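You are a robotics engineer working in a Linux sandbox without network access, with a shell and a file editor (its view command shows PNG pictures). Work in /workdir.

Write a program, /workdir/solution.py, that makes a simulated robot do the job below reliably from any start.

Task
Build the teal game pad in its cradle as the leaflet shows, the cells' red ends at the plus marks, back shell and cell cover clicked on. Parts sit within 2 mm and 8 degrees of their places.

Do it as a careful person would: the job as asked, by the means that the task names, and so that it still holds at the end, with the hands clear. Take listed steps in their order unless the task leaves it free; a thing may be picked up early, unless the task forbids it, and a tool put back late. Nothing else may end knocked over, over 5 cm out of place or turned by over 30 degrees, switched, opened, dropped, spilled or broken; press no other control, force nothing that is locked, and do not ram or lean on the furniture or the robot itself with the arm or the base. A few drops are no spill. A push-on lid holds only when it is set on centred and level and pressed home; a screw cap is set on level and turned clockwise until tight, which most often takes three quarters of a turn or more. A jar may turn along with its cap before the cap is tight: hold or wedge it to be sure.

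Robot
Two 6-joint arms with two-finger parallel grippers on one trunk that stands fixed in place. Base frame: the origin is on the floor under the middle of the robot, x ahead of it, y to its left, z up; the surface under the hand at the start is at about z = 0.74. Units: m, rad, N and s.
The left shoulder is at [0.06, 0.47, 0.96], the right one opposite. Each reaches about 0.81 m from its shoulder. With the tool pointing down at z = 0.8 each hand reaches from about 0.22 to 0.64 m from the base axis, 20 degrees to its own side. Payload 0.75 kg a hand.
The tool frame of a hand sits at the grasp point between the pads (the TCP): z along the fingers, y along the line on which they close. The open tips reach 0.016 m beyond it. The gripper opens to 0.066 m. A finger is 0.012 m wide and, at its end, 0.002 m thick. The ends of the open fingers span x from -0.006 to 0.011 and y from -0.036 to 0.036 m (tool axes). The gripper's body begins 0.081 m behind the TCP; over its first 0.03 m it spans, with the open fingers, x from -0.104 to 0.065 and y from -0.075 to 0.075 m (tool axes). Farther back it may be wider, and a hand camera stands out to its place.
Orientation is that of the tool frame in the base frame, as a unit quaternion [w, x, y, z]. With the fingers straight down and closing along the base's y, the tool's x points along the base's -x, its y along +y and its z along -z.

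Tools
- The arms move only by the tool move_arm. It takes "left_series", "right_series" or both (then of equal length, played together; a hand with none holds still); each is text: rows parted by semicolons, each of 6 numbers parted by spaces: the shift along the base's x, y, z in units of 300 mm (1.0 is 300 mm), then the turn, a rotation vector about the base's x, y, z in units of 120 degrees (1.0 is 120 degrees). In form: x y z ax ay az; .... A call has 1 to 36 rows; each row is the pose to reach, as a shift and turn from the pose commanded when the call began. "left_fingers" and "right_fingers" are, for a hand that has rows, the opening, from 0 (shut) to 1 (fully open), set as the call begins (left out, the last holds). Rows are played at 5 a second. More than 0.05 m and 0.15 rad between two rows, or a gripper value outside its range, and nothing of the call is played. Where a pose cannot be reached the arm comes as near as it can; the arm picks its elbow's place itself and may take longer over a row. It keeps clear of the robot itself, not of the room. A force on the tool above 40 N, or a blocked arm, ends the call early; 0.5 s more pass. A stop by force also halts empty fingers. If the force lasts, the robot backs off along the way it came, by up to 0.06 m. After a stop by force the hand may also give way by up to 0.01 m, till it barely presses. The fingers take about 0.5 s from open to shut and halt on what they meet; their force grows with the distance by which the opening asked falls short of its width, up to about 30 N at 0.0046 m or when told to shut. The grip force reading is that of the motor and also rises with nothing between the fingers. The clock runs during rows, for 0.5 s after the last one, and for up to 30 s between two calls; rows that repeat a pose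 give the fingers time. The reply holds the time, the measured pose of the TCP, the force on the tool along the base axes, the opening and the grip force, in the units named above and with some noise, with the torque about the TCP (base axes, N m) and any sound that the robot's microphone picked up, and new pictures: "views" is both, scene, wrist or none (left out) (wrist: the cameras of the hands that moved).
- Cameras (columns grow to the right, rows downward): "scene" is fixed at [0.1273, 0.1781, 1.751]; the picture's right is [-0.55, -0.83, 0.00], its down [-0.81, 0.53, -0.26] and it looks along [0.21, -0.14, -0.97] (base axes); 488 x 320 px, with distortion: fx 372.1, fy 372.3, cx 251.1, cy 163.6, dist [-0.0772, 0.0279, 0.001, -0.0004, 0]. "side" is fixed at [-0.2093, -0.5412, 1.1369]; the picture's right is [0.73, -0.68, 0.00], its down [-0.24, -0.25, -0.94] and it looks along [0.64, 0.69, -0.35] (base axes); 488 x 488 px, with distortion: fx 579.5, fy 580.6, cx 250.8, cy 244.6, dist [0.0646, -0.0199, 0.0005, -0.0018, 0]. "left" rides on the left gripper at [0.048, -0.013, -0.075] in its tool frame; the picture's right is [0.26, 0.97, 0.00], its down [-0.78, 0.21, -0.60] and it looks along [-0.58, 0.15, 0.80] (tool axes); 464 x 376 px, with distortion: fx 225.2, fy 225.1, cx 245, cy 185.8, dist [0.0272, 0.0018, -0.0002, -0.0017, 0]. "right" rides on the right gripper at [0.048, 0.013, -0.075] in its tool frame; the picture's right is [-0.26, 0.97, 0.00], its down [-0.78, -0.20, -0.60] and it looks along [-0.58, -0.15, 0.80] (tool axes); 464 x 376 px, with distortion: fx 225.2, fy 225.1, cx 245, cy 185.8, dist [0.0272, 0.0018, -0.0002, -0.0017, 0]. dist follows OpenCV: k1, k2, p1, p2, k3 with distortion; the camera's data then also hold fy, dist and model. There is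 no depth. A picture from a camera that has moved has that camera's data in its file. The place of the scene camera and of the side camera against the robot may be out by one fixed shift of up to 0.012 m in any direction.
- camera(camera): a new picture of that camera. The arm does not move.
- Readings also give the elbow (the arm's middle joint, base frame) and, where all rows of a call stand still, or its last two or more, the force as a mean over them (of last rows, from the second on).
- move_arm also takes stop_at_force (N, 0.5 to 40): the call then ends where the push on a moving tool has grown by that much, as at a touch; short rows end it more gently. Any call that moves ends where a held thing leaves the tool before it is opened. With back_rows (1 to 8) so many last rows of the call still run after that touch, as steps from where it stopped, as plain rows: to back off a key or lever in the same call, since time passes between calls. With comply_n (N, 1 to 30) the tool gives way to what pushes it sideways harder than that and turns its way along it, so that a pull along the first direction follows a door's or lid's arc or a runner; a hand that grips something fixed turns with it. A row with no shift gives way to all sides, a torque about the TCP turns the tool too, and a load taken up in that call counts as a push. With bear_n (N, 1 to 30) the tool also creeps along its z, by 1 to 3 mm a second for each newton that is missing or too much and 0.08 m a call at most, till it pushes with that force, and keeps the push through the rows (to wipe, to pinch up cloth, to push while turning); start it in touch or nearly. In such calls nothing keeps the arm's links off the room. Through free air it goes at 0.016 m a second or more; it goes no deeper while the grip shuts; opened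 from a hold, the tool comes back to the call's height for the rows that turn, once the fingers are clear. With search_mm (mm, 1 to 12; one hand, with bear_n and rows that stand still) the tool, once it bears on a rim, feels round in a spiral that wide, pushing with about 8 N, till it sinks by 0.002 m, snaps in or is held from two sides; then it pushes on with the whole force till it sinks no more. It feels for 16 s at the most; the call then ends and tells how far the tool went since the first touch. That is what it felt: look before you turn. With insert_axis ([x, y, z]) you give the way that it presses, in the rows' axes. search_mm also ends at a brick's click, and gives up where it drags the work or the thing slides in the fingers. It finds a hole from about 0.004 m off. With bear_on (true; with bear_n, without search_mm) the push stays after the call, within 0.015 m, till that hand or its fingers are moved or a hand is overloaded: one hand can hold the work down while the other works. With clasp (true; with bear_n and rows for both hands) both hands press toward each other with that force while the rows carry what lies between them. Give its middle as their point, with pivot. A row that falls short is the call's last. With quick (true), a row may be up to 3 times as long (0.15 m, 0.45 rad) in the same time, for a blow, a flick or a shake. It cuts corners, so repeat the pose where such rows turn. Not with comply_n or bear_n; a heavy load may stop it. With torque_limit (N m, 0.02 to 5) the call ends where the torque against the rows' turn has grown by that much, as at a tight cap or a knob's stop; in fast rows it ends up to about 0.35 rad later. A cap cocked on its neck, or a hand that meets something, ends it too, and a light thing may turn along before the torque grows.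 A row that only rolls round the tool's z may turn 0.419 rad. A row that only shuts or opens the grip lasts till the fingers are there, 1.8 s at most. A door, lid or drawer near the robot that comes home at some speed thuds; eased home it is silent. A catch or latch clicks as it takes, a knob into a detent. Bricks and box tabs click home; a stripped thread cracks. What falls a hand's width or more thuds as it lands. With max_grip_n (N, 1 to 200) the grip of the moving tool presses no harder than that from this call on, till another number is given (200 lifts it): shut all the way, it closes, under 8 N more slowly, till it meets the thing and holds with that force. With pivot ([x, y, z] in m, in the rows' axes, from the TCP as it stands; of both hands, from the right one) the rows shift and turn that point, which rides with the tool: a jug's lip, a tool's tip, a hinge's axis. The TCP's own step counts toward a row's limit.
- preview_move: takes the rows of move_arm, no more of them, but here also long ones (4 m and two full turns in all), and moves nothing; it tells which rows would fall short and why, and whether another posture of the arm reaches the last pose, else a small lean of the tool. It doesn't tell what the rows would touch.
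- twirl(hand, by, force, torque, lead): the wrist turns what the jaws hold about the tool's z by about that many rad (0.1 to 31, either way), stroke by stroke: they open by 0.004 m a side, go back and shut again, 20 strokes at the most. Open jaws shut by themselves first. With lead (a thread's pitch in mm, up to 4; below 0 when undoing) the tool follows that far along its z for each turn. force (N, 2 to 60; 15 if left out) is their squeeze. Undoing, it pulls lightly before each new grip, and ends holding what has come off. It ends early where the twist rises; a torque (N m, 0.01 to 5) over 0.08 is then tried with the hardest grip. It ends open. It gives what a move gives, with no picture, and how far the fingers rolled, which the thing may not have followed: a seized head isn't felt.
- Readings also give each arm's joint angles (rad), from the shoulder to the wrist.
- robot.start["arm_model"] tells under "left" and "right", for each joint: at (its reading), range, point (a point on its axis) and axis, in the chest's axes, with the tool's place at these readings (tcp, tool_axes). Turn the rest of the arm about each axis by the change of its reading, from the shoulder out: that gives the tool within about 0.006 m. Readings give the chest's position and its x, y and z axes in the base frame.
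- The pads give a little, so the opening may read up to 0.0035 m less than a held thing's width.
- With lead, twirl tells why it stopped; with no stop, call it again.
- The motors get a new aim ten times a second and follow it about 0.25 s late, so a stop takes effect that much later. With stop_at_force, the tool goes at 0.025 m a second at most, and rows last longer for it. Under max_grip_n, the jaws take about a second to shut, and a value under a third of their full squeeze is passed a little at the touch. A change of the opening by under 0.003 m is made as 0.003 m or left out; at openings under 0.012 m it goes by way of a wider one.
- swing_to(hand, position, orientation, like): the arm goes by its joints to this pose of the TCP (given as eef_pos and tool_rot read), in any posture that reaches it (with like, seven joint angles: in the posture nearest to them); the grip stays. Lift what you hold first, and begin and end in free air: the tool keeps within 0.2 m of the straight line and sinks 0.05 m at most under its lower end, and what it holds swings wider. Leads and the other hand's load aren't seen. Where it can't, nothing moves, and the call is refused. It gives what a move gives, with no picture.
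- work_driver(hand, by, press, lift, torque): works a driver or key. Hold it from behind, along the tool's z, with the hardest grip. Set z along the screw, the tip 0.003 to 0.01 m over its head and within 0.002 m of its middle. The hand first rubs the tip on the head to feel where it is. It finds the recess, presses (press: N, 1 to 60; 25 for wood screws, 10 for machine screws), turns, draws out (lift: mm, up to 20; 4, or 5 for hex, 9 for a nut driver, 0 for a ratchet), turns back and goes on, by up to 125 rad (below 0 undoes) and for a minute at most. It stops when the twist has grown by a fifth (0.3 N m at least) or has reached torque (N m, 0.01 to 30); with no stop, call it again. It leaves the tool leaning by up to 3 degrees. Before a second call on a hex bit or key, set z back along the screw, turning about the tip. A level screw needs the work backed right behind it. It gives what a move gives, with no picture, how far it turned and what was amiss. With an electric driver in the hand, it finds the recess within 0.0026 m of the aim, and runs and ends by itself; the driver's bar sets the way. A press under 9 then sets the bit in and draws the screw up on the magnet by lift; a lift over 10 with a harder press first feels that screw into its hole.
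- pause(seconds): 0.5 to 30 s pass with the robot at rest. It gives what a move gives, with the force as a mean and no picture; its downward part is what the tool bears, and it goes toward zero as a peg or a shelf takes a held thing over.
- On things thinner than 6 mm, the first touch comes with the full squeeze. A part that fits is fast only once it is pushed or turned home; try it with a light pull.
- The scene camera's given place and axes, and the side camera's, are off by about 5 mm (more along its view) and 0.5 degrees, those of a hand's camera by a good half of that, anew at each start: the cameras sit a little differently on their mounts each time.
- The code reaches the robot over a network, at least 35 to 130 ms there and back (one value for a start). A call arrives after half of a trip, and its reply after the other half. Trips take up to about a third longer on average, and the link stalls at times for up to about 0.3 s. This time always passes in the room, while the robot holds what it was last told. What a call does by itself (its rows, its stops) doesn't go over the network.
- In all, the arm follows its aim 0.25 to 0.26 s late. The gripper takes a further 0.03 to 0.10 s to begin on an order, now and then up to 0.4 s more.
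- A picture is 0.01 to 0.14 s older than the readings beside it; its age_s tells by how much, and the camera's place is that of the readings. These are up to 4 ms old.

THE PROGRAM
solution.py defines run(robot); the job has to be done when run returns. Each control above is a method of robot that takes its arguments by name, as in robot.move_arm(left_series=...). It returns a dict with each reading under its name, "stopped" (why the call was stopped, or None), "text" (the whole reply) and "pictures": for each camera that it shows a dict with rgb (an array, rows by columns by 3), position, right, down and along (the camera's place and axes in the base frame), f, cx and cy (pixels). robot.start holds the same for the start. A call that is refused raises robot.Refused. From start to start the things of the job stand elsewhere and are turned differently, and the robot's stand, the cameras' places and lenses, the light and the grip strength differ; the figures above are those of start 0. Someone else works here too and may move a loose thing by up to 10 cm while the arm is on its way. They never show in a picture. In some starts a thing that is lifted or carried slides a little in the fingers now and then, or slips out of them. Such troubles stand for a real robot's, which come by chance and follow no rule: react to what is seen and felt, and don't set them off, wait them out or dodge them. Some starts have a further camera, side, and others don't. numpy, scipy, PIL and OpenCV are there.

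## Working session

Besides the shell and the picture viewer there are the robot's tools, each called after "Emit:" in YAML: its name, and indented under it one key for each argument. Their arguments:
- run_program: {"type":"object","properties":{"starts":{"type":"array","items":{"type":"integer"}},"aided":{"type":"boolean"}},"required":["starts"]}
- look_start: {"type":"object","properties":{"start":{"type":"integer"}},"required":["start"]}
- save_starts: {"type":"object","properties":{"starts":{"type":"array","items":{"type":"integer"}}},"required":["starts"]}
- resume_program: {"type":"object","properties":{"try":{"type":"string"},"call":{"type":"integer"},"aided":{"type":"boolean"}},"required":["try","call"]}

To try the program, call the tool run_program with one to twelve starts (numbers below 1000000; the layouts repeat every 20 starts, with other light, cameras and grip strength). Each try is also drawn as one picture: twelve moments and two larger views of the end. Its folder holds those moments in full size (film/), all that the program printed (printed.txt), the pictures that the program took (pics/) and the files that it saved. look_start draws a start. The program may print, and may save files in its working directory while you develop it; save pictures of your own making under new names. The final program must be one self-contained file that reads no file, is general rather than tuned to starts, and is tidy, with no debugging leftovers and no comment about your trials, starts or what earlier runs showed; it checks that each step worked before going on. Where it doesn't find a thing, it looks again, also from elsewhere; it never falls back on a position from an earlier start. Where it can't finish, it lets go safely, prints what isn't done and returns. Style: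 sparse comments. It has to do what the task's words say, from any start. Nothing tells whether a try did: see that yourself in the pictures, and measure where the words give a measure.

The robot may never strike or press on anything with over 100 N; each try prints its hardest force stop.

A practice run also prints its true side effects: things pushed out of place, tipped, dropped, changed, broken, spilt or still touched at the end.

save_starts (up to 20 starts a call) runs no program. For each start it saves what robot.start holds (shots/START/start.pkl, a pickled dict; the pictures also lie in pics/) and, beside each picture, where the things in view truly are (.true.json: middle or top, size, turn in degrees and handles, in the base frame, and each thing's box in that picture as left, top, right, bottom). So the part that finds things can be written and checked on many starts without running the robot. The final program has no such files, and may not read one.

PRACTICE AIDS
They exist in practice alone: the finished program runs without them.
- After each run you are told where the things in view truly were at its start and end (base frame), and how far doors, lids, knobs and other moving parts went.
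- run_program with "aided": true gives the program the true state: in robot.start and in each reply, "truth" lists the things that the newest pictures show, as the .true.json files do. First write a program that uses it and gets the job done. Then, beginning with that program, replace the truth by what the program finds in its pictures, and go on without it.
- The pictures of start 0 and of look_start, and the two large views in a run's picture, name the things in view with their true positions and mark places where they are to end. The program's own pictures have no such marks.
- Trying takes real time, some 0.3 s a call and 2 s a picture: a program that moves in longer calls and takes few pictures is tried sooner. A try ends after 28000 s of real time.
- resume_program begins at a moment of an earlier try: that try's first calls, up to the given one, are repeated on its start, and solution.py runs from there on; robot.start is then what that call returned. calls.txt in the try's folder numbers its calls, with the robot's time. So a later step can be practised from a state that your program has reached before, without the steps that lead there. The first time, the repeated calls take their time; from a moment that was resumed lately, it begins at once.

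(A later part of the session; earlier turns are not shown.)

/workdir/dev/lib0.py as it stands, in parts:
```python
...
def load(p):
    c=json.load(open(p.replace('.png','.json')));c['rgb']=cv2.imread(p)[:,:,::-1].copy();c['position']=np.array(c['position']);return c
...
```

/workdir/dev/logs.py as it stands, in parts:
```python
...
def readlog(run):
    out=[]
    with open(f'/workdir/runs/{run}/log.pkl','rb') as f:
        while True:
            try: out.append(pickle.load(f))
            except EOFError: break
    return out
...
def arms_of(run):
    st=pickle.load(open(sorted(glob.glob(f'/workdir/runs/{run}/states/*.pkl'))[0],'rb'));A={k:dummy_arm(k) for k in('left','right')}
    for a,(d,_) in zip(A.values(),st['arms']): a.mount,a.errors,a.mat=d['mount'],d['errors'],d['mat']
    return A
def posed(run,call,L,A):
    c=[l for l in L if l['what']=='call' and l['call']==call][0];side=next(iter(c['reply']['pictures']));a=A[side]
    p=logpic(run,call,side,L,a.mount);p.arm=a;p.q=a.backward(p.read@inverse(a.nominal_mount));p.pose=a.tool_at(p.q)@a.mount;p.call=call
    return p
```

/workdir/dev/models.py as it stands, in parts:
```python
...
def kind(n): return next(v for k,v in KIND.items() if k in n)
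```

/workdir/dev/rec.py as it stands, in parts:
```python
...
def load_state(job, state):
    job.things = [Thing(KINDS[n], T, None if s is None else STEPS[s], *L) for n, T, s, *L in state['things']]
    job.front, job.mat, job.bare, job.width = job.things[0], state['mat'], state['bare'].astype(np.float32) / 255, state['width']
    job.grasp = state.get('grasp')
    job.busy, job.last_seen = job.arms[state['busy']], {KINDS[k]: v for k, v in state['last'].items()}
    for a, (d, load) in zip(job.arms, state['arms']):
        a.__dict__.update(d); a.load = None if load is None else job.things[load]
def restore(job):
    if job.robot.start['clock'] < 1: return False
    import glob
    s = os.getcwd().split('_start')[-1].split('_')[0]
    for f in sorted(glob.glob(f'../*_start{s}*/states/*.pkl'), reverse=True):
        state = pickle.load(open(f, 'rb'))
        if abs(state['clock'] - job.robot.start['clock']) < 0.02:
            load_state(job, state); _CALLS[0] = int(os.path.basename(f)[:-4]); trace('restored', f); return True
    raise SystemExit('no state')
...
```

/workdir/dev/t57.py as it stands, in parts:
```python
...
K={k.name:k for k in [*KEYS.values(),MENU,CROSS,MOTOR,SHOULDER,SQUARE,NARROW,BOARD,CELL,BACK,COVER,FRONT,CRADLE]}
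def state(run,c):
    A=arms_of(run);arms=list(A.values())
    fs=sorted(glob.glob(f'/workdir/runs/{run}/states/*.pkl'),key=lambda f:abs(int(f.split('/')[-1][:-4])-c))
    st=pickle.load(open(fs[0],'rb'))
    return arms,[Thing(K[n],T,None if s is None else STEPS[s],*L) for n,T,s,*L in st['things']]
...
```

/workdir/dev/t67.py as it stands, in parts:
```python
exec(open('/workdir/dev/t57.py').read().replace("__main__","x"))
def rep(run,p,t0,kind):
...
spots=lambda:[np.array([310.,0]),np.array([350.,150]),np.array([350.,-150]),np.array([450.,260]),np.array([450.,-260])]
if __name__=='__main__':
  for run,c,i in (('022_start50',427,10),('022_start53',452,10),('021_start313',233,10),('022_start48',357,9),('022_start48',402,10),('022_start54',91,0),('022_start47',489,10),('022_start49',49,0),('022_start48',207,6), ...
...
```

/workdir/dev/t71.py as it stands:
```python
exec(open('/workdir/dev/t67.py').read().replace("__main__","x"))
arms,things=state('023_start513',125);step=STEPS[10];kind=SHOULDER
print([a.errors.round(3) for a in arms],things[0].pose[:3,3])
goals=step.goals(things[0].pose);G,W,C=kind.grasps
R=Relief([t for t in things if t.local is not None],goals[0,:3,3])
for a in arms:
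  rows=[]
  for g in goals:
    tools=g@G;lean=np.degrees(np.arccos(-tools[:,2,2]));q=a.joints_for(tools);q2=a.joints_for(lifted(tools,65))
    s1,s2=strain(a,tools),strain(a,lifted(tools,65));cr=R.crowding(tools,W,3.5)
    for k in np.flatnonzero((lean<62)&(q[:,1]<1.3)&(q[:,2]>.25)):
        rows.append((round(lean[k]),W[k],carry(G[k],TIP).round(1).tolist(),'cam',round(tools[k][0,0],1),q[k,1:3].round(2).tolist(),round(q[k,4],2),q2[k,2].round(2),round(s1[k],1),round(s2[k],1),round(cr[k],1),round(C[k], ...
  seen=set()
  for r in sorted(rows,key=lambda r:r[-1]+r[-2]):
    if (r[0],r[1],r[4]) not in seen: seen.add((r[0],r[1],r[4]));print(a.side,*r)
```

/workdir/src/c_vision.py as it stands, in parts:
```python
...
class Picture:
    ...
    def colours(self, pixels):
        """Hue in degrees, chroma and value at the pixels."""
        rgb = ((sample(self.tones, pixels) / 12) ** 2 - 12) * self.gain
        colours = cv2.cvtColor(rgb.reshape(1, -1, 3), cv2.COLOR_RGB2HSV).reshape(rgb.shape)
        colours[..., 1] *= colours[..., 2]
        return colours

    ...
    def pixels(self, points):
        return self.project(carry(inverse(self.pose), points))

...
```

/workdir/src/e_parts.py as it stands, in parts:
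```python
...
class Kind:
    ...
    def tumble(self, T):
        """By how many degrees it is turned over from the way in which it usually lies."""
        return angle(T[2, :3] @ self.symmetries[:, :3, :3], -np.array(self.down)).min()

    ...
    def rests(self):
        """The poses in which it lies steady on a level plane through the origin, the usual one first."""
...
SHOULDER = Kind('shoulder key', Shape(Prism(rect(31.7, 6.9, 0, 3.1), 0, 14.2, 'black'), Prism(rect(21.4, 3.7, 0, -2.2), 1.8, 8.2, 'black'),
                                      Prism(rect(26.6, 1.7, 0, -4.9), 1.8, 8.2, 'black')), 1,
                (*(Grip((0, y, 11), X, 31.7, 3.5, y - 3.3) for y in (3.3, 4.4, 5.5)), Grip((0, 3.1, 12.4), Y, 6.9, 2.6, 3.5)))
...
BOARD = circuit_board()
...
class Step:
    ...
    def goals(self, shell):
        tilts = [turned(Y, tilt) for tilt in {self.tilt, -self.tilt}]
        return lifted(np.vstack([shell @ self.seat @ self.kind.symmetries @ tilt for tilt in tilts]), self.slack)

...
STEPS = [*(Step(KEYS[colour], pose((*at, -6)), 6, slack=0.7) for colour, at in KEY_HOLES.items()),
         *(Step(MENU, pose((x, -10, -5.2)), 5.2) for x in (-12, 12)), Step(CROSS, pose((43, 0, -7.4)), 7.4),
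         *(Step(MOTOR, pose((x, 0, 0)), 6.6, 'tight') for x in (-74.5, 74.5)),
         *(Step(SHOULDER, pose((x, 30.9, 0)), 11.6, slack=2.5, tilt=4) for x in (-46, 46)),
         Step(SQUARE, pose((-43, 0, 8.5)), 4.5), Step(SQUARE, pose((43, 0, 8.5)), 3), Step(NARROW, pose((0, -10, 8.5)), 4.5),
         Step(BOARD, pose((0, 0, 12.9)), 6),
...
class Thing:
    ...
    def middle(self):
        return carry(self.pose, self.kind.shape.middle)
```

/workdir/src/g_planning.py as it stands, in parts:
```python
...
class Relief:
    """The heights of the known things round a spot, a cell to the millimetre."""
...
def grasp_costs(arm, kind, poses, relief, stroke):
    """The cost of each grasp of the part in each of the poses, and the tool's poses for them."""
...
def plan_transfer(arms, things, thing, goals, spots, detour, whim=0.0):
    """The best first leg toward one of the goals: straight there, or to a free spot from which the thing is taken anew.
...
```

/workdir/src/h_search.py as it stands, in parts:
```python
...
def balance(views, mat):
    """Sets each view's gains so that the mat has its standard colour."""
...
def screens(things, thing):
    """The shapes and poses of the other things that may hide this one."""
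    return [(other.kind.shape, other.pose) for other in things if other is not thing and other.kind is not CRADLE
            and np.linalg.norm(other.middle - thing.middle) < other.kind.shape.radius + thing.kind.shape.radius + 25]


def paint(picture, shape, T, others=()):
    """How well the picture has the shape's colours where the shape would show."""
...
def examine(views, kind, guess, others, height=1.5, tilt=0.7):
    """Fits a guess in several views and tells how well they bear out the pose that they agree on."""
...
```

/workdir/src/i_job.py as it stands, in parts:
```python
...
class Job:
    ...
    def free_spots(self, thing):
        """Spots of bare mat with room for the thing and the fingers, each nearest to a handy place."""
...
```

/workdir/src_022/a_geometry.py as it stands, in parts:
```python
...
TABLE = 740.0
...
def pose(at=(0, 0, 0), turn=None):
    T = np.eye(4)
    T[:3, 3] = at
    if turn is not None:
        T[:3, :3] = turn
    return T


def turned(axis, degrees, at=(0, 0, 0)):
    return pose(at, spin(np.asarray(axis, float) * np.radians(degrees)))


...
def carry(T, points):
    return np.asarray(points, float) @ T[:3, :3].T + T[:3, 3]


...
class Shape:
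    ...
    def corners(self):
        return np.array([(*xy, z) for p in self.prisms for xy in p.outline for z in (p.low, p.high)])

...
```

```bash
cd /workdir && python - <<'EOF'
s=open('dev/t57.py').read(); open('dev/t57.py','w').write(s[:s.index("if __name__")])
s=open('dev/t67.py').read().replace('.replace("__main__","x")','',1); open('dev/t67.py','w').write(s)
EOF
python dev/t71.py
```

```text
[array([ 0.01,  0.  , -0.  , -0.02, -0.01, -0.03]), array([-0.01, -0.  ,  0.  ,  0.01,  0.02,  0.01])] [524.71  42.08 755.21]
left 36 31.7 [0.0, 6.3, 9.9] cam -0.8 [1.22, 0.56] 0.96 0.53 4.1 2.3 2.3 3.8
left 48 31.7 [0.0, 6.5, 10.1] cam -0.7 [1.26, 0.57] 0.99 0.59 inf 1.8 2.9 3.8
left 42 31.7 [0.0, 5.7, 10.7] cam -0.7 [1.16, 0.72] 0.86 0.71 1.5 0.5 2.1 5.2
left 36 31.7 [0.0, 6.9, 9.0] cam 0.8 [1.2, 0.62] 0.94 0.6 2.9 1.3 4.7 2.8
left 30 31.7 [0.0, 5.7, 10.7] cam 0.9 [1.28, 0.4] 1.09 0.26 inf inf 2.5 5.2
left 42 31.7 [0.0, 4.6, 10.7] cam 0.7 [1.3, 0.47] 1.07 0.47 inf 4.3 4.9 4.1
left 54 31.7 [0.0, 7.5, 9.6] cam -0.6 [1.24, 0.68] 0.93 0.73 inf 0.8 6.4 2.8
left 46 6.9 [0.2, 3.1, 12.2] cam 0.0 [1.25, 0.58] 1.0 0.59 inf 1.7 0.8 9.1
left 40 6.9 [0.2, 3.1, 12.2] cam -0.0 [1.28, 0.47] 1.07 0.45 inf 4.6 1.6 9.1
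left 48 31.7 [0.0, 6.5, 10.1] cam 0.7 [1.25, 0.62] 0.97 0.65 inf 1.2 13.9 3.8
left 60 31.7 [0.0, 7.6, 9.8] cam -0.5 [1.24, 0.76] 0.91 0.82 4.1 0.5 18.1 2.8
left 54 31.7 [0.0, 6.1, 8.9] cam 0.6 [1.23, 0.72] 0.92 0.77 4.0 0.6 inf 0.0
left 60 31.7 [0.0, 6.3, 9.2] cam 0.5 [1.24, 0.78] 0.91 0.85 4.1 0.5 inf 0.0
right 30 31.7 [0.0, 7.3, 8.0] cam -0.9 [1.28, 0.41] 1.06 0.29 inf inf 2.1 2.2
right 36 31.7 [0.0, 6.9, 9.0] cam -0.8 [1.18, 0.65] 0.9 0.62 2.1 1.1 2.1 2.8
right 42 31.7 [0.0, 7.1, 9.2] cam -0.7 [1.14, 0.77] 0.81 0.77 1.0 0.4 2.9 2.8
right 30 31.7 [0.0, 6.2, 9.8] cam 0.9 [1.22, 0.53] 1.0 0.47 4.7 3.4 2.1 3.8
right 48 31.7 [0.0, 6.5, 10.1] cam -0.7 [1.12, 0.86] 0.76 0.88 0.7 0.2 2.9 3.8
right 36 31.7 [0.0, 6.3, 9.9] cam 0.8 [1.16, 0.7] 0.87 0.69 1.5 0.6 3.2 3.8
right 34 6.9 [-0.1, 3.1, 12.2] cam 0.0 [1.3, 0.4] 1.12 0.31 inf inf 0.0 7.8
right 42 31.7 [0.0, 5.7, 10.7] cam 0.7 [1.13, 0.82] 0.79 0.82 0.8 0.2 3.1 5.2
right 46 6.9 [-0.2, 3.1, 12.2] cam -0.0 [1.2, 0.68] 0.93 0.69 2.5 0.7 0.0 9.1
right 40 6.9 [-0.2, 3.1, 12.2] cam -0.0 [1.24, 0.55] 1.01 0.53 5.3 2.4 0.0 9.1
right 38 6.9 [-0.2, 3.1, 12.2] cam -0.0 [1.27, 0.46] 1.06 0.42 inf inf 0.0 9.1
right 54 31.7 [0.0, 7.5, 9.6] cam -0.6 [1.13, 0.92] 0.75 0.95 0.8 0.1 6.4 2.8
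right 48 31.7 [0.0, 6.5, 10.1] cam 0.7 [1.12, 0.89] 0.76 0.91 0.7 0.2 13.9 3.8
right 60 31.7 [0.0, 7.6, 9.8] cam -0.5 [1.15, 0.95] 0.78 1.0 1.0 0.1 18.1 2.8
right 54 31.7 [0.0, 6.1, 8.9] cam 0.6 [1.13, 0.94] 0.75 0.97 0.8 0.1 inf 0.0
right 60 31.7 [0.0, 6.3, 9.2] cam 0.5 [1.16, 0.96] 0.78 1.02 1.1 0.1 inf 0.0
```

View /workdir/tmp/a.png

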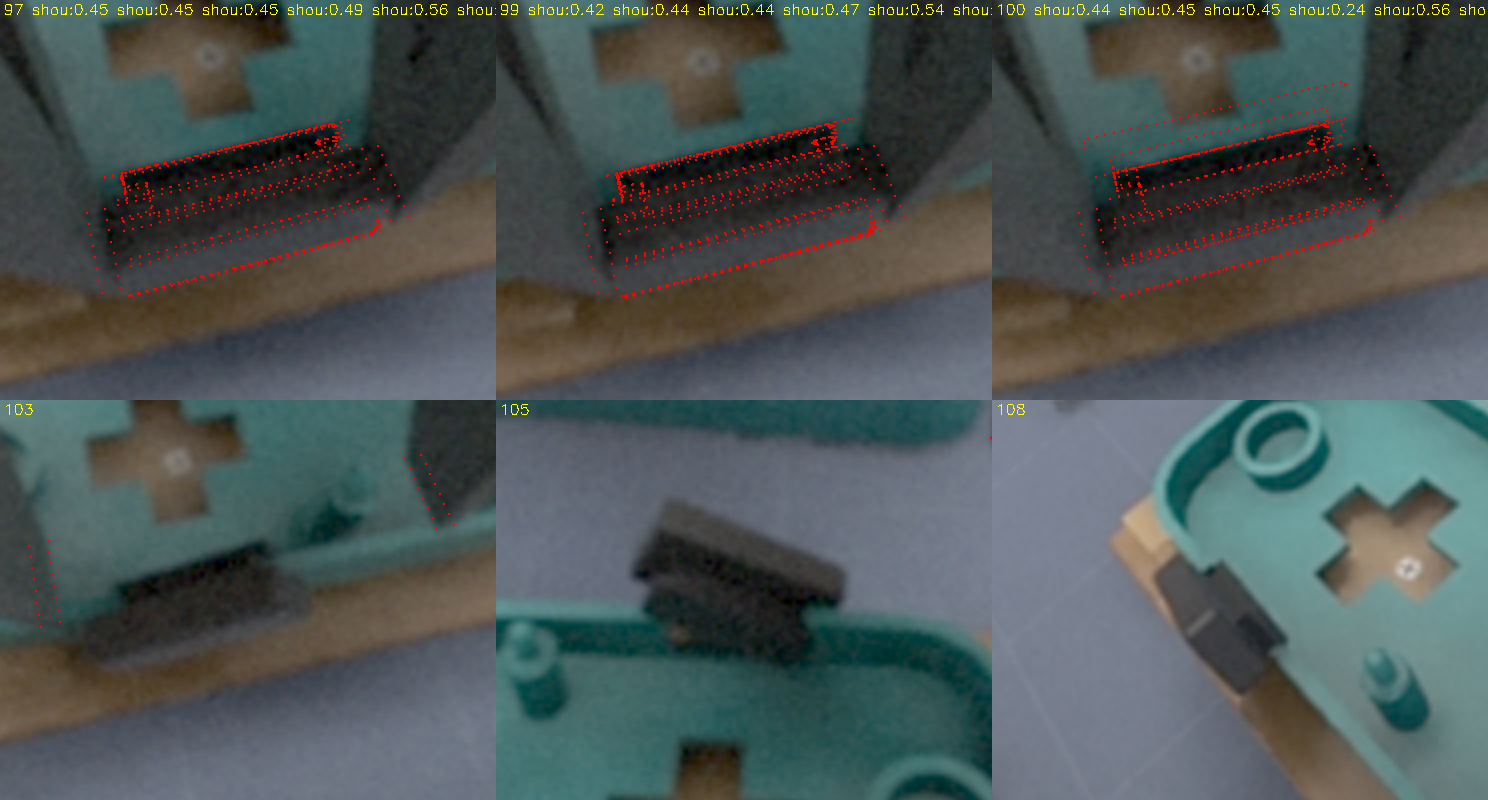

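```bash
cd /workdir && sed -i 's/if t.local is not None\],goals/if t.kind is not SHOULDER],goals/' dev/t71.py && cat >> dev/t71.py <<'EOF'
for t in things: print(t.kind.name,t.middle.round(),round(carry(t.pose,t.kind.shape.corners)[:,2].max()),round(t.kind.tumble(t.pose)))
EOF
python dev/t71.py | awk '!/inf inf/' | head -60
```

```text
[array([ 0.01,  0.  , -0.  , -0.02, -0.01, -0.03]), array([-0.01, -0.  ,  0.  ,  0.01,  0.02,  0.01])] [524.71  42.08 755.21]
left 36 31.7 [0.0, 6.3, 9.9] cam -0.8 [1.22, 0.56] 0.96 0.53 4.1 2.3 2.4 3.8
left 42 31.7 [0.0, 5.7, 10.7] cam -0.7 [1.16, 0.72] 0.86 0.71 1.5 0.5 2.3 5.2
left 48 31.7 [0.0, 6.5, 10.1] cam -0.7 [1.26, 0.57] 0.99 0.59 inf 1.8 3.8 3.8
left 36 31.7 [0.0, 6.9, 9.0] cam 0.8 [1.2, 0.62] 0.94 0.6 2.9 1.3 5.3 2.8
left 46 6.9 [0.2, 3.1, 12.2] cam 0.0 [1.25, 0.58] 1.0 0.59 inf 1.7 0.5 9.1
left 40 6.9 [0.2, 3.1, 12.2] cam -0.0 [1.28, 0.47] 1.07 0.45 inf 4.6 1.6 9.1
left 42 31.7 [0.0, 5.7, 10.7] cam 0.7 [1.15, 0.76] 0.84 0.76 1.2 0.4 7.3 5.2
left 54 31.7 [0.0, 5.8, 10.8] cam -0.6 [1.23, 0.7] 0.93 0.74 4.0 0.7 8.6 5.2
left 48 31.7 [0.0, 5.9, 8.7] cam 0.7 [1.25, 0.62] 0.97 0.66 inf 1.2 inf 0.0
left 54 31.7 [0.0, 6.1, 8.9] cam 0.6 [1.23, 0.72] 0.92 0.77 4.0 0.6 inf 0.0
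left 60 31.7 [0.0, 6.3, 9.2] cam 0.5 [1.24, 0.78] 0.91 0.85 4.1 0.5 inf 0.0
left 60 31.7 [0.0, 6.3, 9.2] cam -0.5 [1.23, 0.77] 0.91 0.83 3.9 0.5 inf 0.0
right 36 31.7 [0.0, 6.9, 9.0] cam -0.8 [1.18, 0.65] 0.9 0.62 2.1 1.1 2.2 2.8
right 42 31.7 [0.0, 7.1, 9.2] cam -0.7 [1.14, 0.77] 0.81 0.77 1.0 0.4 3.2 2.8
right 30 31.7 [0.0, 6.2, 9.8] cam 0.9 [1.22, 0.53] 1.0 0.47 4.7 3.4 2.3 3.8
right 48 31.7 [0.0, 6.5, 10.1] cam -0.7 [1.12, 0.86] 0.76 0.88 0.7 0.2 3.8 3.8
right 36 31.7 [0.0, 6.3, 9.9] cam 0.8 [1.16, 0.7] 0.87 0.69 1.5 0.6 4.1 3.8
right 40 6.9 [-0.2, 3.1, 12.2] cam 0.0 [1.22, 0.6] 0.99 0.59 3.8 1.4 0.1 9.1
right 46 6.9 [-0.2, 3.1, 12.2] cam -0.0 [1.2, 0.68] 0.93 0.69 2.5 0.7 0.2 9.1
right 42 31.7 [0.0, 5.7, 10.7] cam 0.7 [1.25, 0.56] 1.0 0.57 inf 2.0 7.3 5.2
right 54 31.7 [0.0, 5.8, 10.8] cam -0.6 [1.12, 0.93] 0.76 0.96 0.7 0.1 8.6 5.2
right 48 31.7 [0.0, 5.9, 8.7] cam 0.7 [1.13, 0.89] 0.75 0.91 0.7 0.2 inf 0.0
right 54 31.7 [0.0, 6.1, 8.9] cam 0.6 [1.13, 0.94] 0.75 0.97 0.8 0.1 inf 0.0
right 60 31.7 [0.0, 6.3, 9.2] cam 0.5 [1.16, 0.96] 0.78 1.02 1.1 0.1 inf 0.0
right 60 31.7 [0.0, 6.3, 9.2] cam -0.5 [1.15, 0.95] 0.78 1.0 0.9 0.1 inf 0.0
front shell [525.  42. 763.] 774 0
cradle [525.  42. 749.] 757 0
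back shell [644.  60. 755.] 768 0
square pad [459. 325. 756.] 758 0
square pad [463. 259. 755.] 757 0
board [431. -23. 754.] 766 8
cover [373. 222. 744.] 749 1
narrow pad [465. 207. 755.] 757 0
cell [375. 113. 746.] 753 0
cell [ 535. -110.  746.] 754 1
cross key [ 614. -289.  748.] 758 0
white key [ 347. -153.  747.] 755 0
pink key [ 614. -159.  748.] 755 0
orange key [ 402. -120.  747.] 755 0
purple key [611. -82. 748.] 755 0
motor [ 356. -221.  751.] 763 0
shoulder key [556.  88. 762.] 770 0
motor [362.  11. 751.] 763 0
menu key [ 481. -162.  747.] 754 0
menu key [ 489. -278.  747.] 754 0
```

```bash
cd /workdir && cat > dev/t72.py <<'EOF'
exec(open('/workdir/dev/t67.py').read().replace("__main__","x"))
A=arms_of('023_start513');arms=list(A.values())
job=Job.__new__(Job);job.arms=arms
load_state(job,pickle.load(open(sorted(glob.glob('/workdir/runs/023_start513/states/*.pkl'),key=lambda f:abs(int(f.split('/')[-1][:-4])-125))[0],'rb')))
print(sorted(int(f.split('/')[-1][:-4]) for f in glob.glob('/workdir/runs/023_start513/states/*.pkl')))
load_state(job,pickle.load(open('/workdir/runs/023_start513/states/125.pkl','rb')))
print([(t.kind.name,t.middle.round()) for t in job.things if t.kind is SHOULDER])
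load_state(job,pickle.load(open('/workdir/runs/023_start513/states/129.pkl','rb')))
print([(t.kind.name,t.middle.round()) for t in job.things if t.kind is SHOULDER])
t=Thing(SHOULDER,turned(Z,122,(402,-58,740)));job.things=[o for o in job.things if o.kind is not SHOULDER or o.step]+[t]
S=job.free_spots(t);print(S)
others=job.things[:-1];goals=STEPS[10].goals(job.front.pose)
for a in arms:
    c,_=grasp_costs(a,SHOULDER,goals,Relief(others,goals[0,:3,3]),3.5);ok=np.isfinite(c.min(0));print(a.side,'last',c.min(0)[ok].round(1))
    for s in S:
        poses=pose((*s,TABLE))@np.array([turned(Z,y) for y in range(0,360,15)])@SHOULDER.rests[0]
        c2,_=grasp_costs(a,SHOULDER,poses,Relief(others,poses[0,:3,3]),11);print('  ',s,c2.min(0)[ok].round(1))
EOF
python dev/t72.py; cat dev/eng.py | head -12
```

```text
import sys,glob,pickle,json,time
for _f in sorted(glob.glob('/workdir/src/*.py')):
    exec(compile(open(_f).read(),_f,'exec'))
def trace(*a): pass
def record(*a): pass
def shown(*a): pass
np.set_printoptions(precision=2,suppress=True,linewidth=200)
def getviews(run):
    out=[]
    for l in pickle.load(open(f'/workdir/runs/{run}/log.pkl','rb')):
        if l['tag']=='view':
            p=Picture(l['r']['pictures'][l['side']]);p.side=l['side'];p.r=l['r'];p.cmd=l['cmd'];p.run=run;p.gap=l['r'][l['side']+'_finger_gap']*1000;out.append(p)Traceback (most recent call last):
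  File "/workdir/dev/t72.py", line 4, in <module>
    load_state(job,pickle.load(open(sorted(glob.glob('/workdir/runs/023_start513/states/*.pkl'),key=lambda f:abs(int(f.split('/')[-1][:-4])-125))[0],'rb')))
    ^^^^^^^^^^
NameError: name 'load_state' is not defined
```

```bash
cd /workdir && cat >> dev/t57.py <<'EOF'
_r=open('/workdir/dev/rec.py').read();exec(_r[_r.index('KINDS ='):_r.index('def restore')])
def jobat(run,c):
    job=Job.__new__(Job);job.arms=list(arms_of(run).values())
    load_state(job,pickle.load(open(sorted(glob.glob(f'/workdir/runs/{run}/states/*.pkl'),key=lambda f:abs(int(f.split('/')[-1][:-4])-c))[0],'rb')))
    return job
EOF
python dev/t72.py
```

```text
[52, 69, 125, 129, 156, 174, 201]
[('shoulder key', array([556.,  88., 762.]))]
[('shoulder key', array([556.,  88., 762.]))]
[array([384.,  50.]), array([400., 160.]), array([ 390., -164.]), array([394., 286.]), array([ 450., -240.])]
left last [24.2 24.  21.8 20.5 21.4 11.  14.1 20.3 21.9 21.3 24.5 16.  21.3 16.2 20.6 15.  20.3 12.4 15.2 18.6 10.   9.8  8.7 18.8 20.4 10.9 24.6 21.5 21.4 13.3 14.9 22.4 11.9 11.   9.2 14.2 13.  10.5 11.4]
   [384.  50.] [ 2.   2.   3.8  5.6  2.1  2.   2.   4.   3.8  7.5  7.4  7.4  5.6  5.6  5.6  4.1  4.1  4.1  4.1  2.1  2.1  2.   2.   4.4  3.9  3.8 10.2 10.1  7.5  7.4  7.4  5.6  5.6  5.6  5.6  4.1  4.1  4.1  4.1]
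   [400. 160.] [ 2.   2.   3.7  5.5  2.   2.   2.   3.9  3.7  7.5  7.4  7.4  5.6  5.6  5.5  4.1  4.1  4.1  4.1  2.1  2.   2.   2.   4.   3.9  3.7 10.2 10.1  7.5  7.4  7.4  5.6  5.6  5.6  5.5  4.1  4.1  4.1  4.1]
   [ 390. -164.] [ 6.8  6.3  5.3  6.9  7.9  7.3  6.8  5.7  5.5  9.   8.9  8.8  7.3  7.1  7.   inf  inf  inf  8.9  inf  inf  8.   7.4  6.2  5.9  5.6 12.1 11.8  9.1  9.   8.9  7.6  7.3  7.2  7.1  inf  inf  inf  inf]
   [394. 286.] [ 2.   2.   3.7  5.6  2.   2.   2.   3.9  3.7  7.5  7.5  7.4  5.6  5.6  5.6  4.1  4.1  4.1  4.1  2.1  2.   2.   2.   4.   3.9  3.7 10.4 10.3  7.5  7.5  7.4  5.6  5.6  5.6  5.6  4.1  4.1  4.1  4.1]
   [ 450. -240.] [inf inf inf inf inf inf inf inf inf inf inf inf inf inf inf inf inf inf inf inf inf inf inf inf inf inf inf inf inf inf inf inf inf inf inf inf inf inf inf]
right last [19.   9.5 20.4 23.6 13.2 24.6 15.7 20.1 18.2 23.7 13.4 15.  10.2  7.8 17.4 20.5 10.2  7.8 21.4 24.6 16.1 20.7 11.3 14.9 11.2 12.8 10.6 10.6  9.3 11.6 10.3  8.2  7.2 17.5  9.   7.3  6.1 18.  13.5
 13.3 11.4 11.8 11.5  9.6 10.4  8.7  9.7  8.4  7.7  7.9  6.   5.5  9.1 10.3]
   [384.  50.] [ 1.3  1.3  2.3  2.3  2.3  7.8  6.   5.9  4.2  4.2  4.1  1.3  1.3  1.3  2.4  2.3  2.3  2.3  7.9  7.8  7.8  5.9  5.9  5.9  5.9  4.2  4.2  4.2  4.1  1.4  1.3  1.3  1.3  2.4  2.3  2.3  2.3 12.   7.9
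  7.8  7.8  7.8  5.6  5.6  5.9  5.7  4.2  4.2  4.2  4.2  2.   3.7  5.6  4.1]
   [400. 160.] [ inf  inf  inf  inf  9.2  9.   7.2  7.1  inf  inf  9.   inf  inf  inf  inf  inf  inf  9.8  9.2  9.1  9.   7.5  7.4  7.3  7.1  inf  inf  inf  inf  inf  inf  inf  inf  inf  inf  inf  inf 12.1  9.4
  9.3  9.2  9.1  7.7  7.5  7.4  7.2  inf  inf  inf  inf  6.4  5.   6.9  8. ]
   [ 390. -164.] [ 1.2  1.2  2.   2.   2.   7.4  5.5  5.5  4.1  4.1  4.1  1.2  1.2  1.2  2.1  2.   2.   2.   7.5  7.4  7.4  5.6  5.6  5.5  5.5  4.1  4.1  4.1  4.1  1.2  1.2  1.2  1.2  2.1  2.   2.   2.  10.1  7.5
  7.5  7.4  7.4  5.6  5.6  5.5  5.5  4.1  4.1  4.1  4.1  1.9  3.5  5.5  4.1]
   [394. 286.] [inf inf inf inf inf inf inf inf inf inf inf inf inf inf inf inf inf inf inf inf inf inf inf inf inf inf inf inf inf inf inf inf inf inf inf inf inf inf inf inf inf inf inf inf inf inf inf inf inf
 inf inf inf inf inf]
   [ 450. -240.] [1.4 1.4 2.2 2.2 2.1 8.9 6.  6.  4.1 4.1 4.1 1.4 1.4 1.4 2.2 2.2 2.2 2.1 9.  8.9 8.8 6.  6.  6.  6.  4.1 4.1 4.1 4.1 1.4 1.4 1.4 1.4 2.2 2.2 2.2 2.1 inf 8.9 8.9 8.9 8.8 5.8 5.7 6.  6.  4.1 4.1 4.1
 4.1 2.1 3.6 5.9 4.1]
```

```bash
cd /workdir && cat >> dev/t72.py <<'EOF'
for pose_ in (t.pose,[o for o in jobat('023_start513',69).things if o.kind is SHOULDER and o.middle[1]<0][0].pose):
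  t.pose=pose_;print(pose_)
  t0=time.time();rep('x',plan_transfer(arms,job.things,t,goals,lambda:S,3),t0,SHOULDER)
  for a in arms:
    c,_=grasp_costs(a,SHOULDER,t.pose[None],Relief(others,t.middle),11);print(np.sort(c[0])[:10])
EOF
python dev/t72.py | tail -14; grep -n "found shoulder\|found board" runs/023_start513/trace.txt
```

```text
[[ -0.53  -0.85   0.   402.  ]
 [  0.85  -0.53   0.   -58.  ]
 [  0.     0.     1.   740.  ]
 [  0.     0.     0.     1.  ]]
x shoulder key left inf relay 31.7 [0.  3.3 7.5] lean 0 0 tumble 0 0 q [0.87 1.21] t 4.0
[inf inf inf inf inf inf inf inf inf inf]
[inf inf inf inf inf inf inf inf inf inf]
[[ -0.55  -0.83   0.01 402.25]
 [  0.83  -0.55   0.   -58.94]
 [  0.     0.01   1.   739.97]
 [  0.     0.     0.     1.  ]]
x shoulder key left inf relay 31.7 [0.  3.3 7.5] lean 0 0 tumble 0 0 q [0.87 1.21] t 3.9
[inf inf inf inf inf inf inf inf inf inf]
[inf inf inf inf inf inf inf inf inf inf]
27:[52] found board 0.75*@[431 -23 754] 0.29@[727  11 752]
33:[52] found shoulder key 0.64*@[402 -59 747] 0.62*@[ 450 -295  747]
```

```bash
cd /workdir && python dev/show.py 023_start513 "[126,127,128,129]" "s=2,cols=2,full=True,plain=True"
```

```text
(no output)
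```

View /workdir/tmp/a.png

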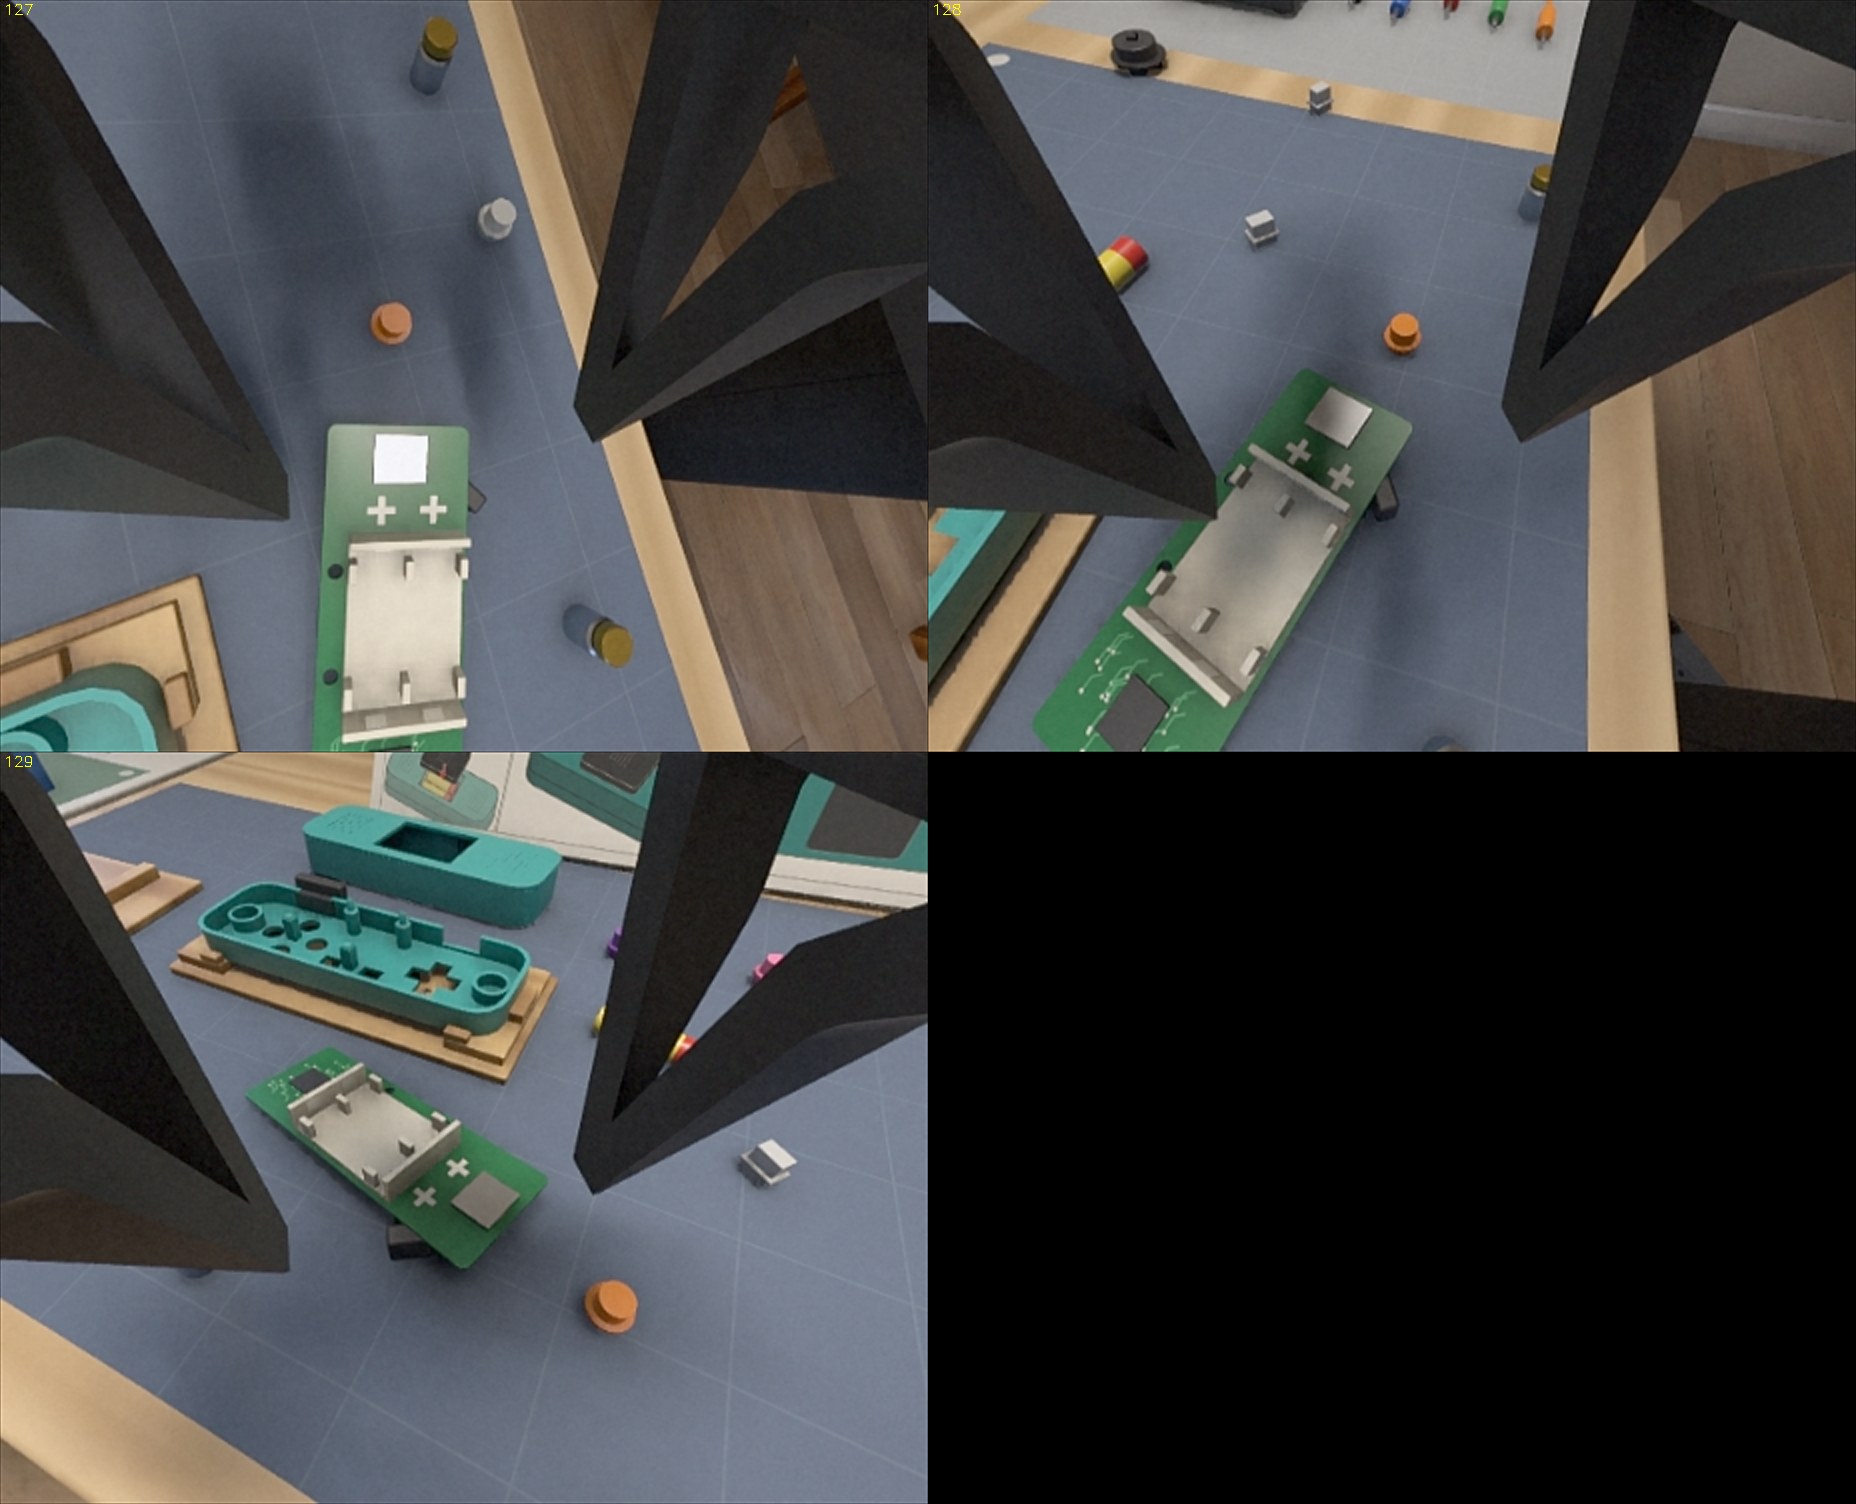

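```bash
cd /workdir && ls shots | head -30 | tr '\n' ' '; ls shots/0 shots/0/pics; python - <<'EOF'
import json,glob,numpy as np
print(json.dumps(json.load(open(glob.glob('/workdir/shots/0/pics/*scene*.true.json')[0])))[:900])
EOF
```

```text
0 1 10 11 12 13 14 15 16 17 18 19 2 3 4 5 6 7 8 9 shots/0:
pics
start.pkl

shots/0/pics:
000_left.json
000_left.png
000_left.true.json
000_right.json
000_right.png
000_right.true.json
000_scene.json
000_scene.png
000_scene.true.json
000_side.json
000_side.png
000_side.true.json
{"time_s": 0.0, "things": [{"name": "orange round key", "centre": [0.489, -0.009, 0.747], "size": [0.015, 0.015, 0.015], "yaw": 137.0, "tilt": 0, "foot_top_z": [0.74, 0.755], "box": [232, 112, 237, 118]}, {"name": "purple round key", "centre": [0.346, 0.012, 0.747], "size": [0.015, 0.015, 0.015], "yaw": 150.0, "tilt": 0, "foot_top_z": [0.74, 0.755], "box": [254, 157, 259, 162]}, {"name": "white round key", "centre": [0.447, -0.035, 0.747], "size": [0.015, 0.015, 0.015], "yaw": -100.0, "tilt": 0, "foot_top_z": [0.74, 0.755], "box": [248, 120, 253, 125]}, {"name": "pink round key", "centre": [0.491, -0.061, 0.747], "size": [0.015, 0.015, 0.015], "yaw": -125.0, "tilt": 0, "foot_top_z": [0.74, 0.755], "box": [247, 103, 252, 109]}, {"name": "cross key", "centre": [0.313, -0.258, 0.749], "size": [0.034, 0.034, 0.019], "yaw": 76.0, "tilt": 0, "foot_top_z": [0.74, 0.759], "box": [334, 113, 346, 
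```

```bash
cd /workdir && cat > dev/t73.py <<'EOF'
import json,glob,numpy as np
for s in range(20):
    T={}
    for f in glob.glob(f'/workdir/shots/{s}/pics/*.true.json'):
        for t in json.load(open(f))['things']: T[(t['name'],tuple(t['centre']))]=t
    T=list(T.values());b=[t for t in T if t['name']=='circuit board']
    if not b: print(s,'no board',len(T));continue
    b=b[0];a=np.radians(b['yaw']);R=np.array([[np.cos(a),np.sin(a)],[-np.sin(a),np.cos(a)]]);out=[]
    for t in T:
        if t is b: continue
        d=R@(np.array(t['centre'][:2])-b['centre'][:2])*1000;gap=np.linalg.norm(np.maximum(abs(d)-(63,24),0))-500*min(t['size'][:2])
        if gap<22: out.append(f"{t['name']}({d[0]:.0f},{d[1]:.0f}) gap {gap:.0f} tilt {t['tilt']}")
    print(s,len(T),b['centre'],'tilt',b['tilt'],b['foot_top_z'],out,[f"TILT {t['name']} {t['tilt']}" for t in T if t['tilt']>3 and t is not b and 'cell' not in t['name']])
EOF
python dev/t73.py
```

```text
0 16 [0.55, 0.371, 0.759] tilt 6 [0.746, 0.772] [] []
1 16 [0.396, 0.3, 0.746] tilt 0 [0.74, 0.753] [] []
2 16 [0.595, 0.268, 0.751] tilt 4 [0.74, 0.762] [] []
3 16 [0.571, 0.25, 0.757] tilt 10 [0.74, 0.775] [] []
4 16 [0.639, 0.218, 0.754] tilt 6 [0.74, 0.768] [] []
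5 16 [0.371, 0.26, 0.757] tilt 9 [0.74, 0.774] [] []
6 16 [0.468, 0.166, 0.757] tilt 28 [0.74, 0.774] ['purple round key(-90,7) gap 19 tilt 0'] []
7 16 [0.358, 0.111, 0.756] tilt 9 [0.74, 0.772] ['pad cell(-31,-13) gap -7 tilt 4'] []
8 16 [0.295, 0.076, 0.754] tilt 7 [0.74, 0.768] ['pad cell(-75,-4) gap 5 tilt 0'] []
9 16 [0.377, 0.326, 0.75] tilt 8 [0.74, 0.76] ['square contact pad(33,-50) gap 5 tilt 0', 'square contact pad(-33,-49) gap 4 tilt 0'] []
10 16 [0.693, 0.26, 0.756] tilt 25 [0.74, 0.772] [] []
11 16 [0.306, 0.264, 0.757] tilt 0 [0.751, 0.764] [] []
12 16 [0.302, 0.209, 0.746] tilt 0 [0.74, 0.753] [] []
13 16 [0.432, -0.021, 0.755] tilt 8 [0.74, 0.771] ['shoulder key(44,-18) gap -6 tilt 0'] []
14 16 [0.645, 0.252, 0.758] tilt 5 [0.745, 0.77] [] []
15 16 [0.576, 0.326, 0.746] tilt 0 [0.74, 0.753] [] []
16 16 [0.638, 0.253, 0.75] tilt 3 [0.74, 0.76] [] []
17 16 [0.32, 0.215, 0.755] tilt 8 [0.74, 0.771] [] []
18 16 [0.411, 0.181, 0.746] tilt 0 [0.74, 0.753] ['pad cell(49,-49) gap 18 tilt 0'] []
19 16 [0.366, 0.018, 0.757] tilt 12 [0.74, 0.774] ['pad cell(-35,1) gap -7 tilt 0'] []
```

```bash
cd /workdir
cat > dev/t74.py <<'EOF'
exec(open('/workdir/dev/t57.py').read())
import re
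def checks(run):
    L=readlog(run);A=arms_of(run);out=[]
    C=[l for l in L if l['what']=='check']
    for i,l in enumerate(C):
        if i+1<len(C) and C[i+1]['kind']==l['kind'] and len(C[i+1]['cameras'])>len(l['cameras']): continue
        pc=[c['call'] for c in L if c['what']=='call' and c['call']<=l['call'] and c['reply'].get('pictures')][-len(l['cameras']):]
        job=jobat(run,l['call']);views=[posed(run,c,L,A) for c in pc]
        F=job.front.pose
        for v,cam in zip(views,l['cameras']): v.pose=F@cam
        balance(views,job.mat)
        kind=K[l['kind']]
        sts=sorted(int(f.split('/')[-1][:-4]) for f in glob.glob(f'/workdir/runs/{run}/states/*.pkl'));before=jobat(run,max(s for s in sts if s<l['call']))
        done=[t for t in before.things if t.step]
        todo=[s for s in STEPS if s.kind is kind and not any(t.step is s for t in done)]
        things=[job.front]+[Thing(t.kind,F@t.local,t.step,t.local) for t in done]
        out.append(dict(run=run,call=l['call'],kind=kind,views=views,step=todo[0],things=things,F=F,error=l['error'],score=l['score']))
    return out
if __name__=='__main__':
  for run in ('022_start47','022_start48','022_start49','022_start53'):
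    for c in checks(run):
        if c['score']>.5: continue
        kind=c['kind'];T=c['F']@c['step'].seat;th=Thing(kind,T);others=screens(c['things'],th)
        f=examine(c['views'],kind,T,others,3,5);T=f.thing.pose
        top=carry(T,kind.shape.corners[kind.shape.corners[:,2]==kind.shape.high[2]].mean(0))
        print(run[-2:],c['call'],kind.name,round(c['score'],2),'sup',np.array([s.support for s in f.sightings]),'paint',np.array([paint(v,kind.shape,T,others) for v in c['views']]),'top',*[v.colours(v.pixels(top[None]))[0].round().astype(int) for v in c['views']])
EOF
python dev/t74.py
```

```text
47 136 purple key 0.48 sup [0.66 0.3  0.63 0.58 0.62] paint [0.44 0.85 0.81 0.72 0.24] top [273  37 170] [272  66 139] [272  75 127] [272  44  96] [268  33  79]
47 179 white key 0.36 sup [0.69 0.65 0.88 0.8  0.84] paint [0.   0.   0.75 0.41 0.04] top [223   4  95] [228   1 102] [ 40  11 177] [ 41  11 151] [ 45   5 115]
47 287 menu key 0.43 sup [0.84 0.74 0.65 0.56 0.76] paint [0.5  0.55 0.43 0.52 0.53] top [ 30   3 108] [ 31   5 148] [ 27   5 137] [ 21   4 127] [ 29   6 131]
47 360 motor 0.39 sup [0.55 0.58 0.44 0.66 0.66] paint [0.   0.   0.43 0.83 0.79] top [32 16 18] [36 22 24] [40 65 77] [ 41  83 106] [ 50 124 220]
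47 400 shoulder key 0.1 sup [0.28 0.36 0.33 0.46 0.34] paint [0.07 0.02 0.4  0.04 0.03] top [31 21 35] [29 39 87] [217   1   7] [29 44 87] [ 28  47 103]
47 448 shoulder key 0.15 sup [0.19 0.29 0.46 0.18 0.17] paint [0.1  0.03 0.66 0.03 0.  ] top [37 16 26] [29 36 87] [350   2  31] [29 49 94] [ 28  48 104]
48 110 purple key 0.44 sup [0.52 0.55 0.68 0.57 0.72] paint [0.18 0.79 0.74 0.03 0.77] top [272  29  99] [273  59 104] [272  69 117] [271  29  79] [271  63 133]
48 131 white key 0.41 sup [0.71 0.69 0.83 0.75 0.82] paint [0.12 0.13 0.64 0.09 0.37] top [ 32  12 124] [ 28  10 125] [ 34  14 167] [ 41  10 122] [ 41  12 146]
48 152 menu key 0.43 sup [0.87 0.55 0.78 0.78 0.7 ] paint [0.76 0.27 0.41 0.08 0.57] top [353   4 135] [ 35   4 105] [ 20   4 126] [78  1 88] [ 19   5 153]
48 207 menu key 0.31 sup [0.65 0.6  0.75 0.48 0.54] paint [0.04 0.63 0.49 0.06 0.14] top [19  2 81] [ 21   8 152] [ 19   6 148] [50  1 86] [13  3 93]
49 122 purple key 0.44 sup [0.65 0.61 0.7  0.74 0.74] paint [0.48 0.01 0.76 0.06 0.58] top [271  36  90] [282  23  98] [273  55  95] [276  32  87] [271  42  89]
49 209 menu key 0.33 sup [0.71 0.7  0.86 0.78 0.78] paint [0.07 0.19 0.33 0.16 0.29] top [34  5 77] [24  6 99] [ 24   5 123] [25  5 95] [ 30   5 105]
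49 311 motor 0.02 sup [0.49 0.44 0.38 0.48 0.38] paint [0. 0. 0. 0. 0.] top [ 28   9 179] [178  25  78] [177  38  59] [ 21   9 140] [149   7  57]
53 191 white key 0.47 sup [0.65 0.72 0.81] paint [0.09 0.6  0.67] top [ 33  16 122] [ 35  13 155] [ 38  18 168]
53 227 menu key 0.47 sup [0.89 0.84 0.74 0.78 0.69] paint [0.63 0.51 0.51 0.58 0.57] top [ 32   4 173] [ 44   4 178] [ 29  12 152] [ 33   4 140] [ 27   5 143]
53 279 menu key 0.45 sup [0.88 0.78 0.81 0.75 0.66] paint [0.4  0.54 0.38 0.41 0.55] top [273   2 175] [ 41   5 178] [ 35   4 149] [ 40   4 120] [ 23   3 136]
```

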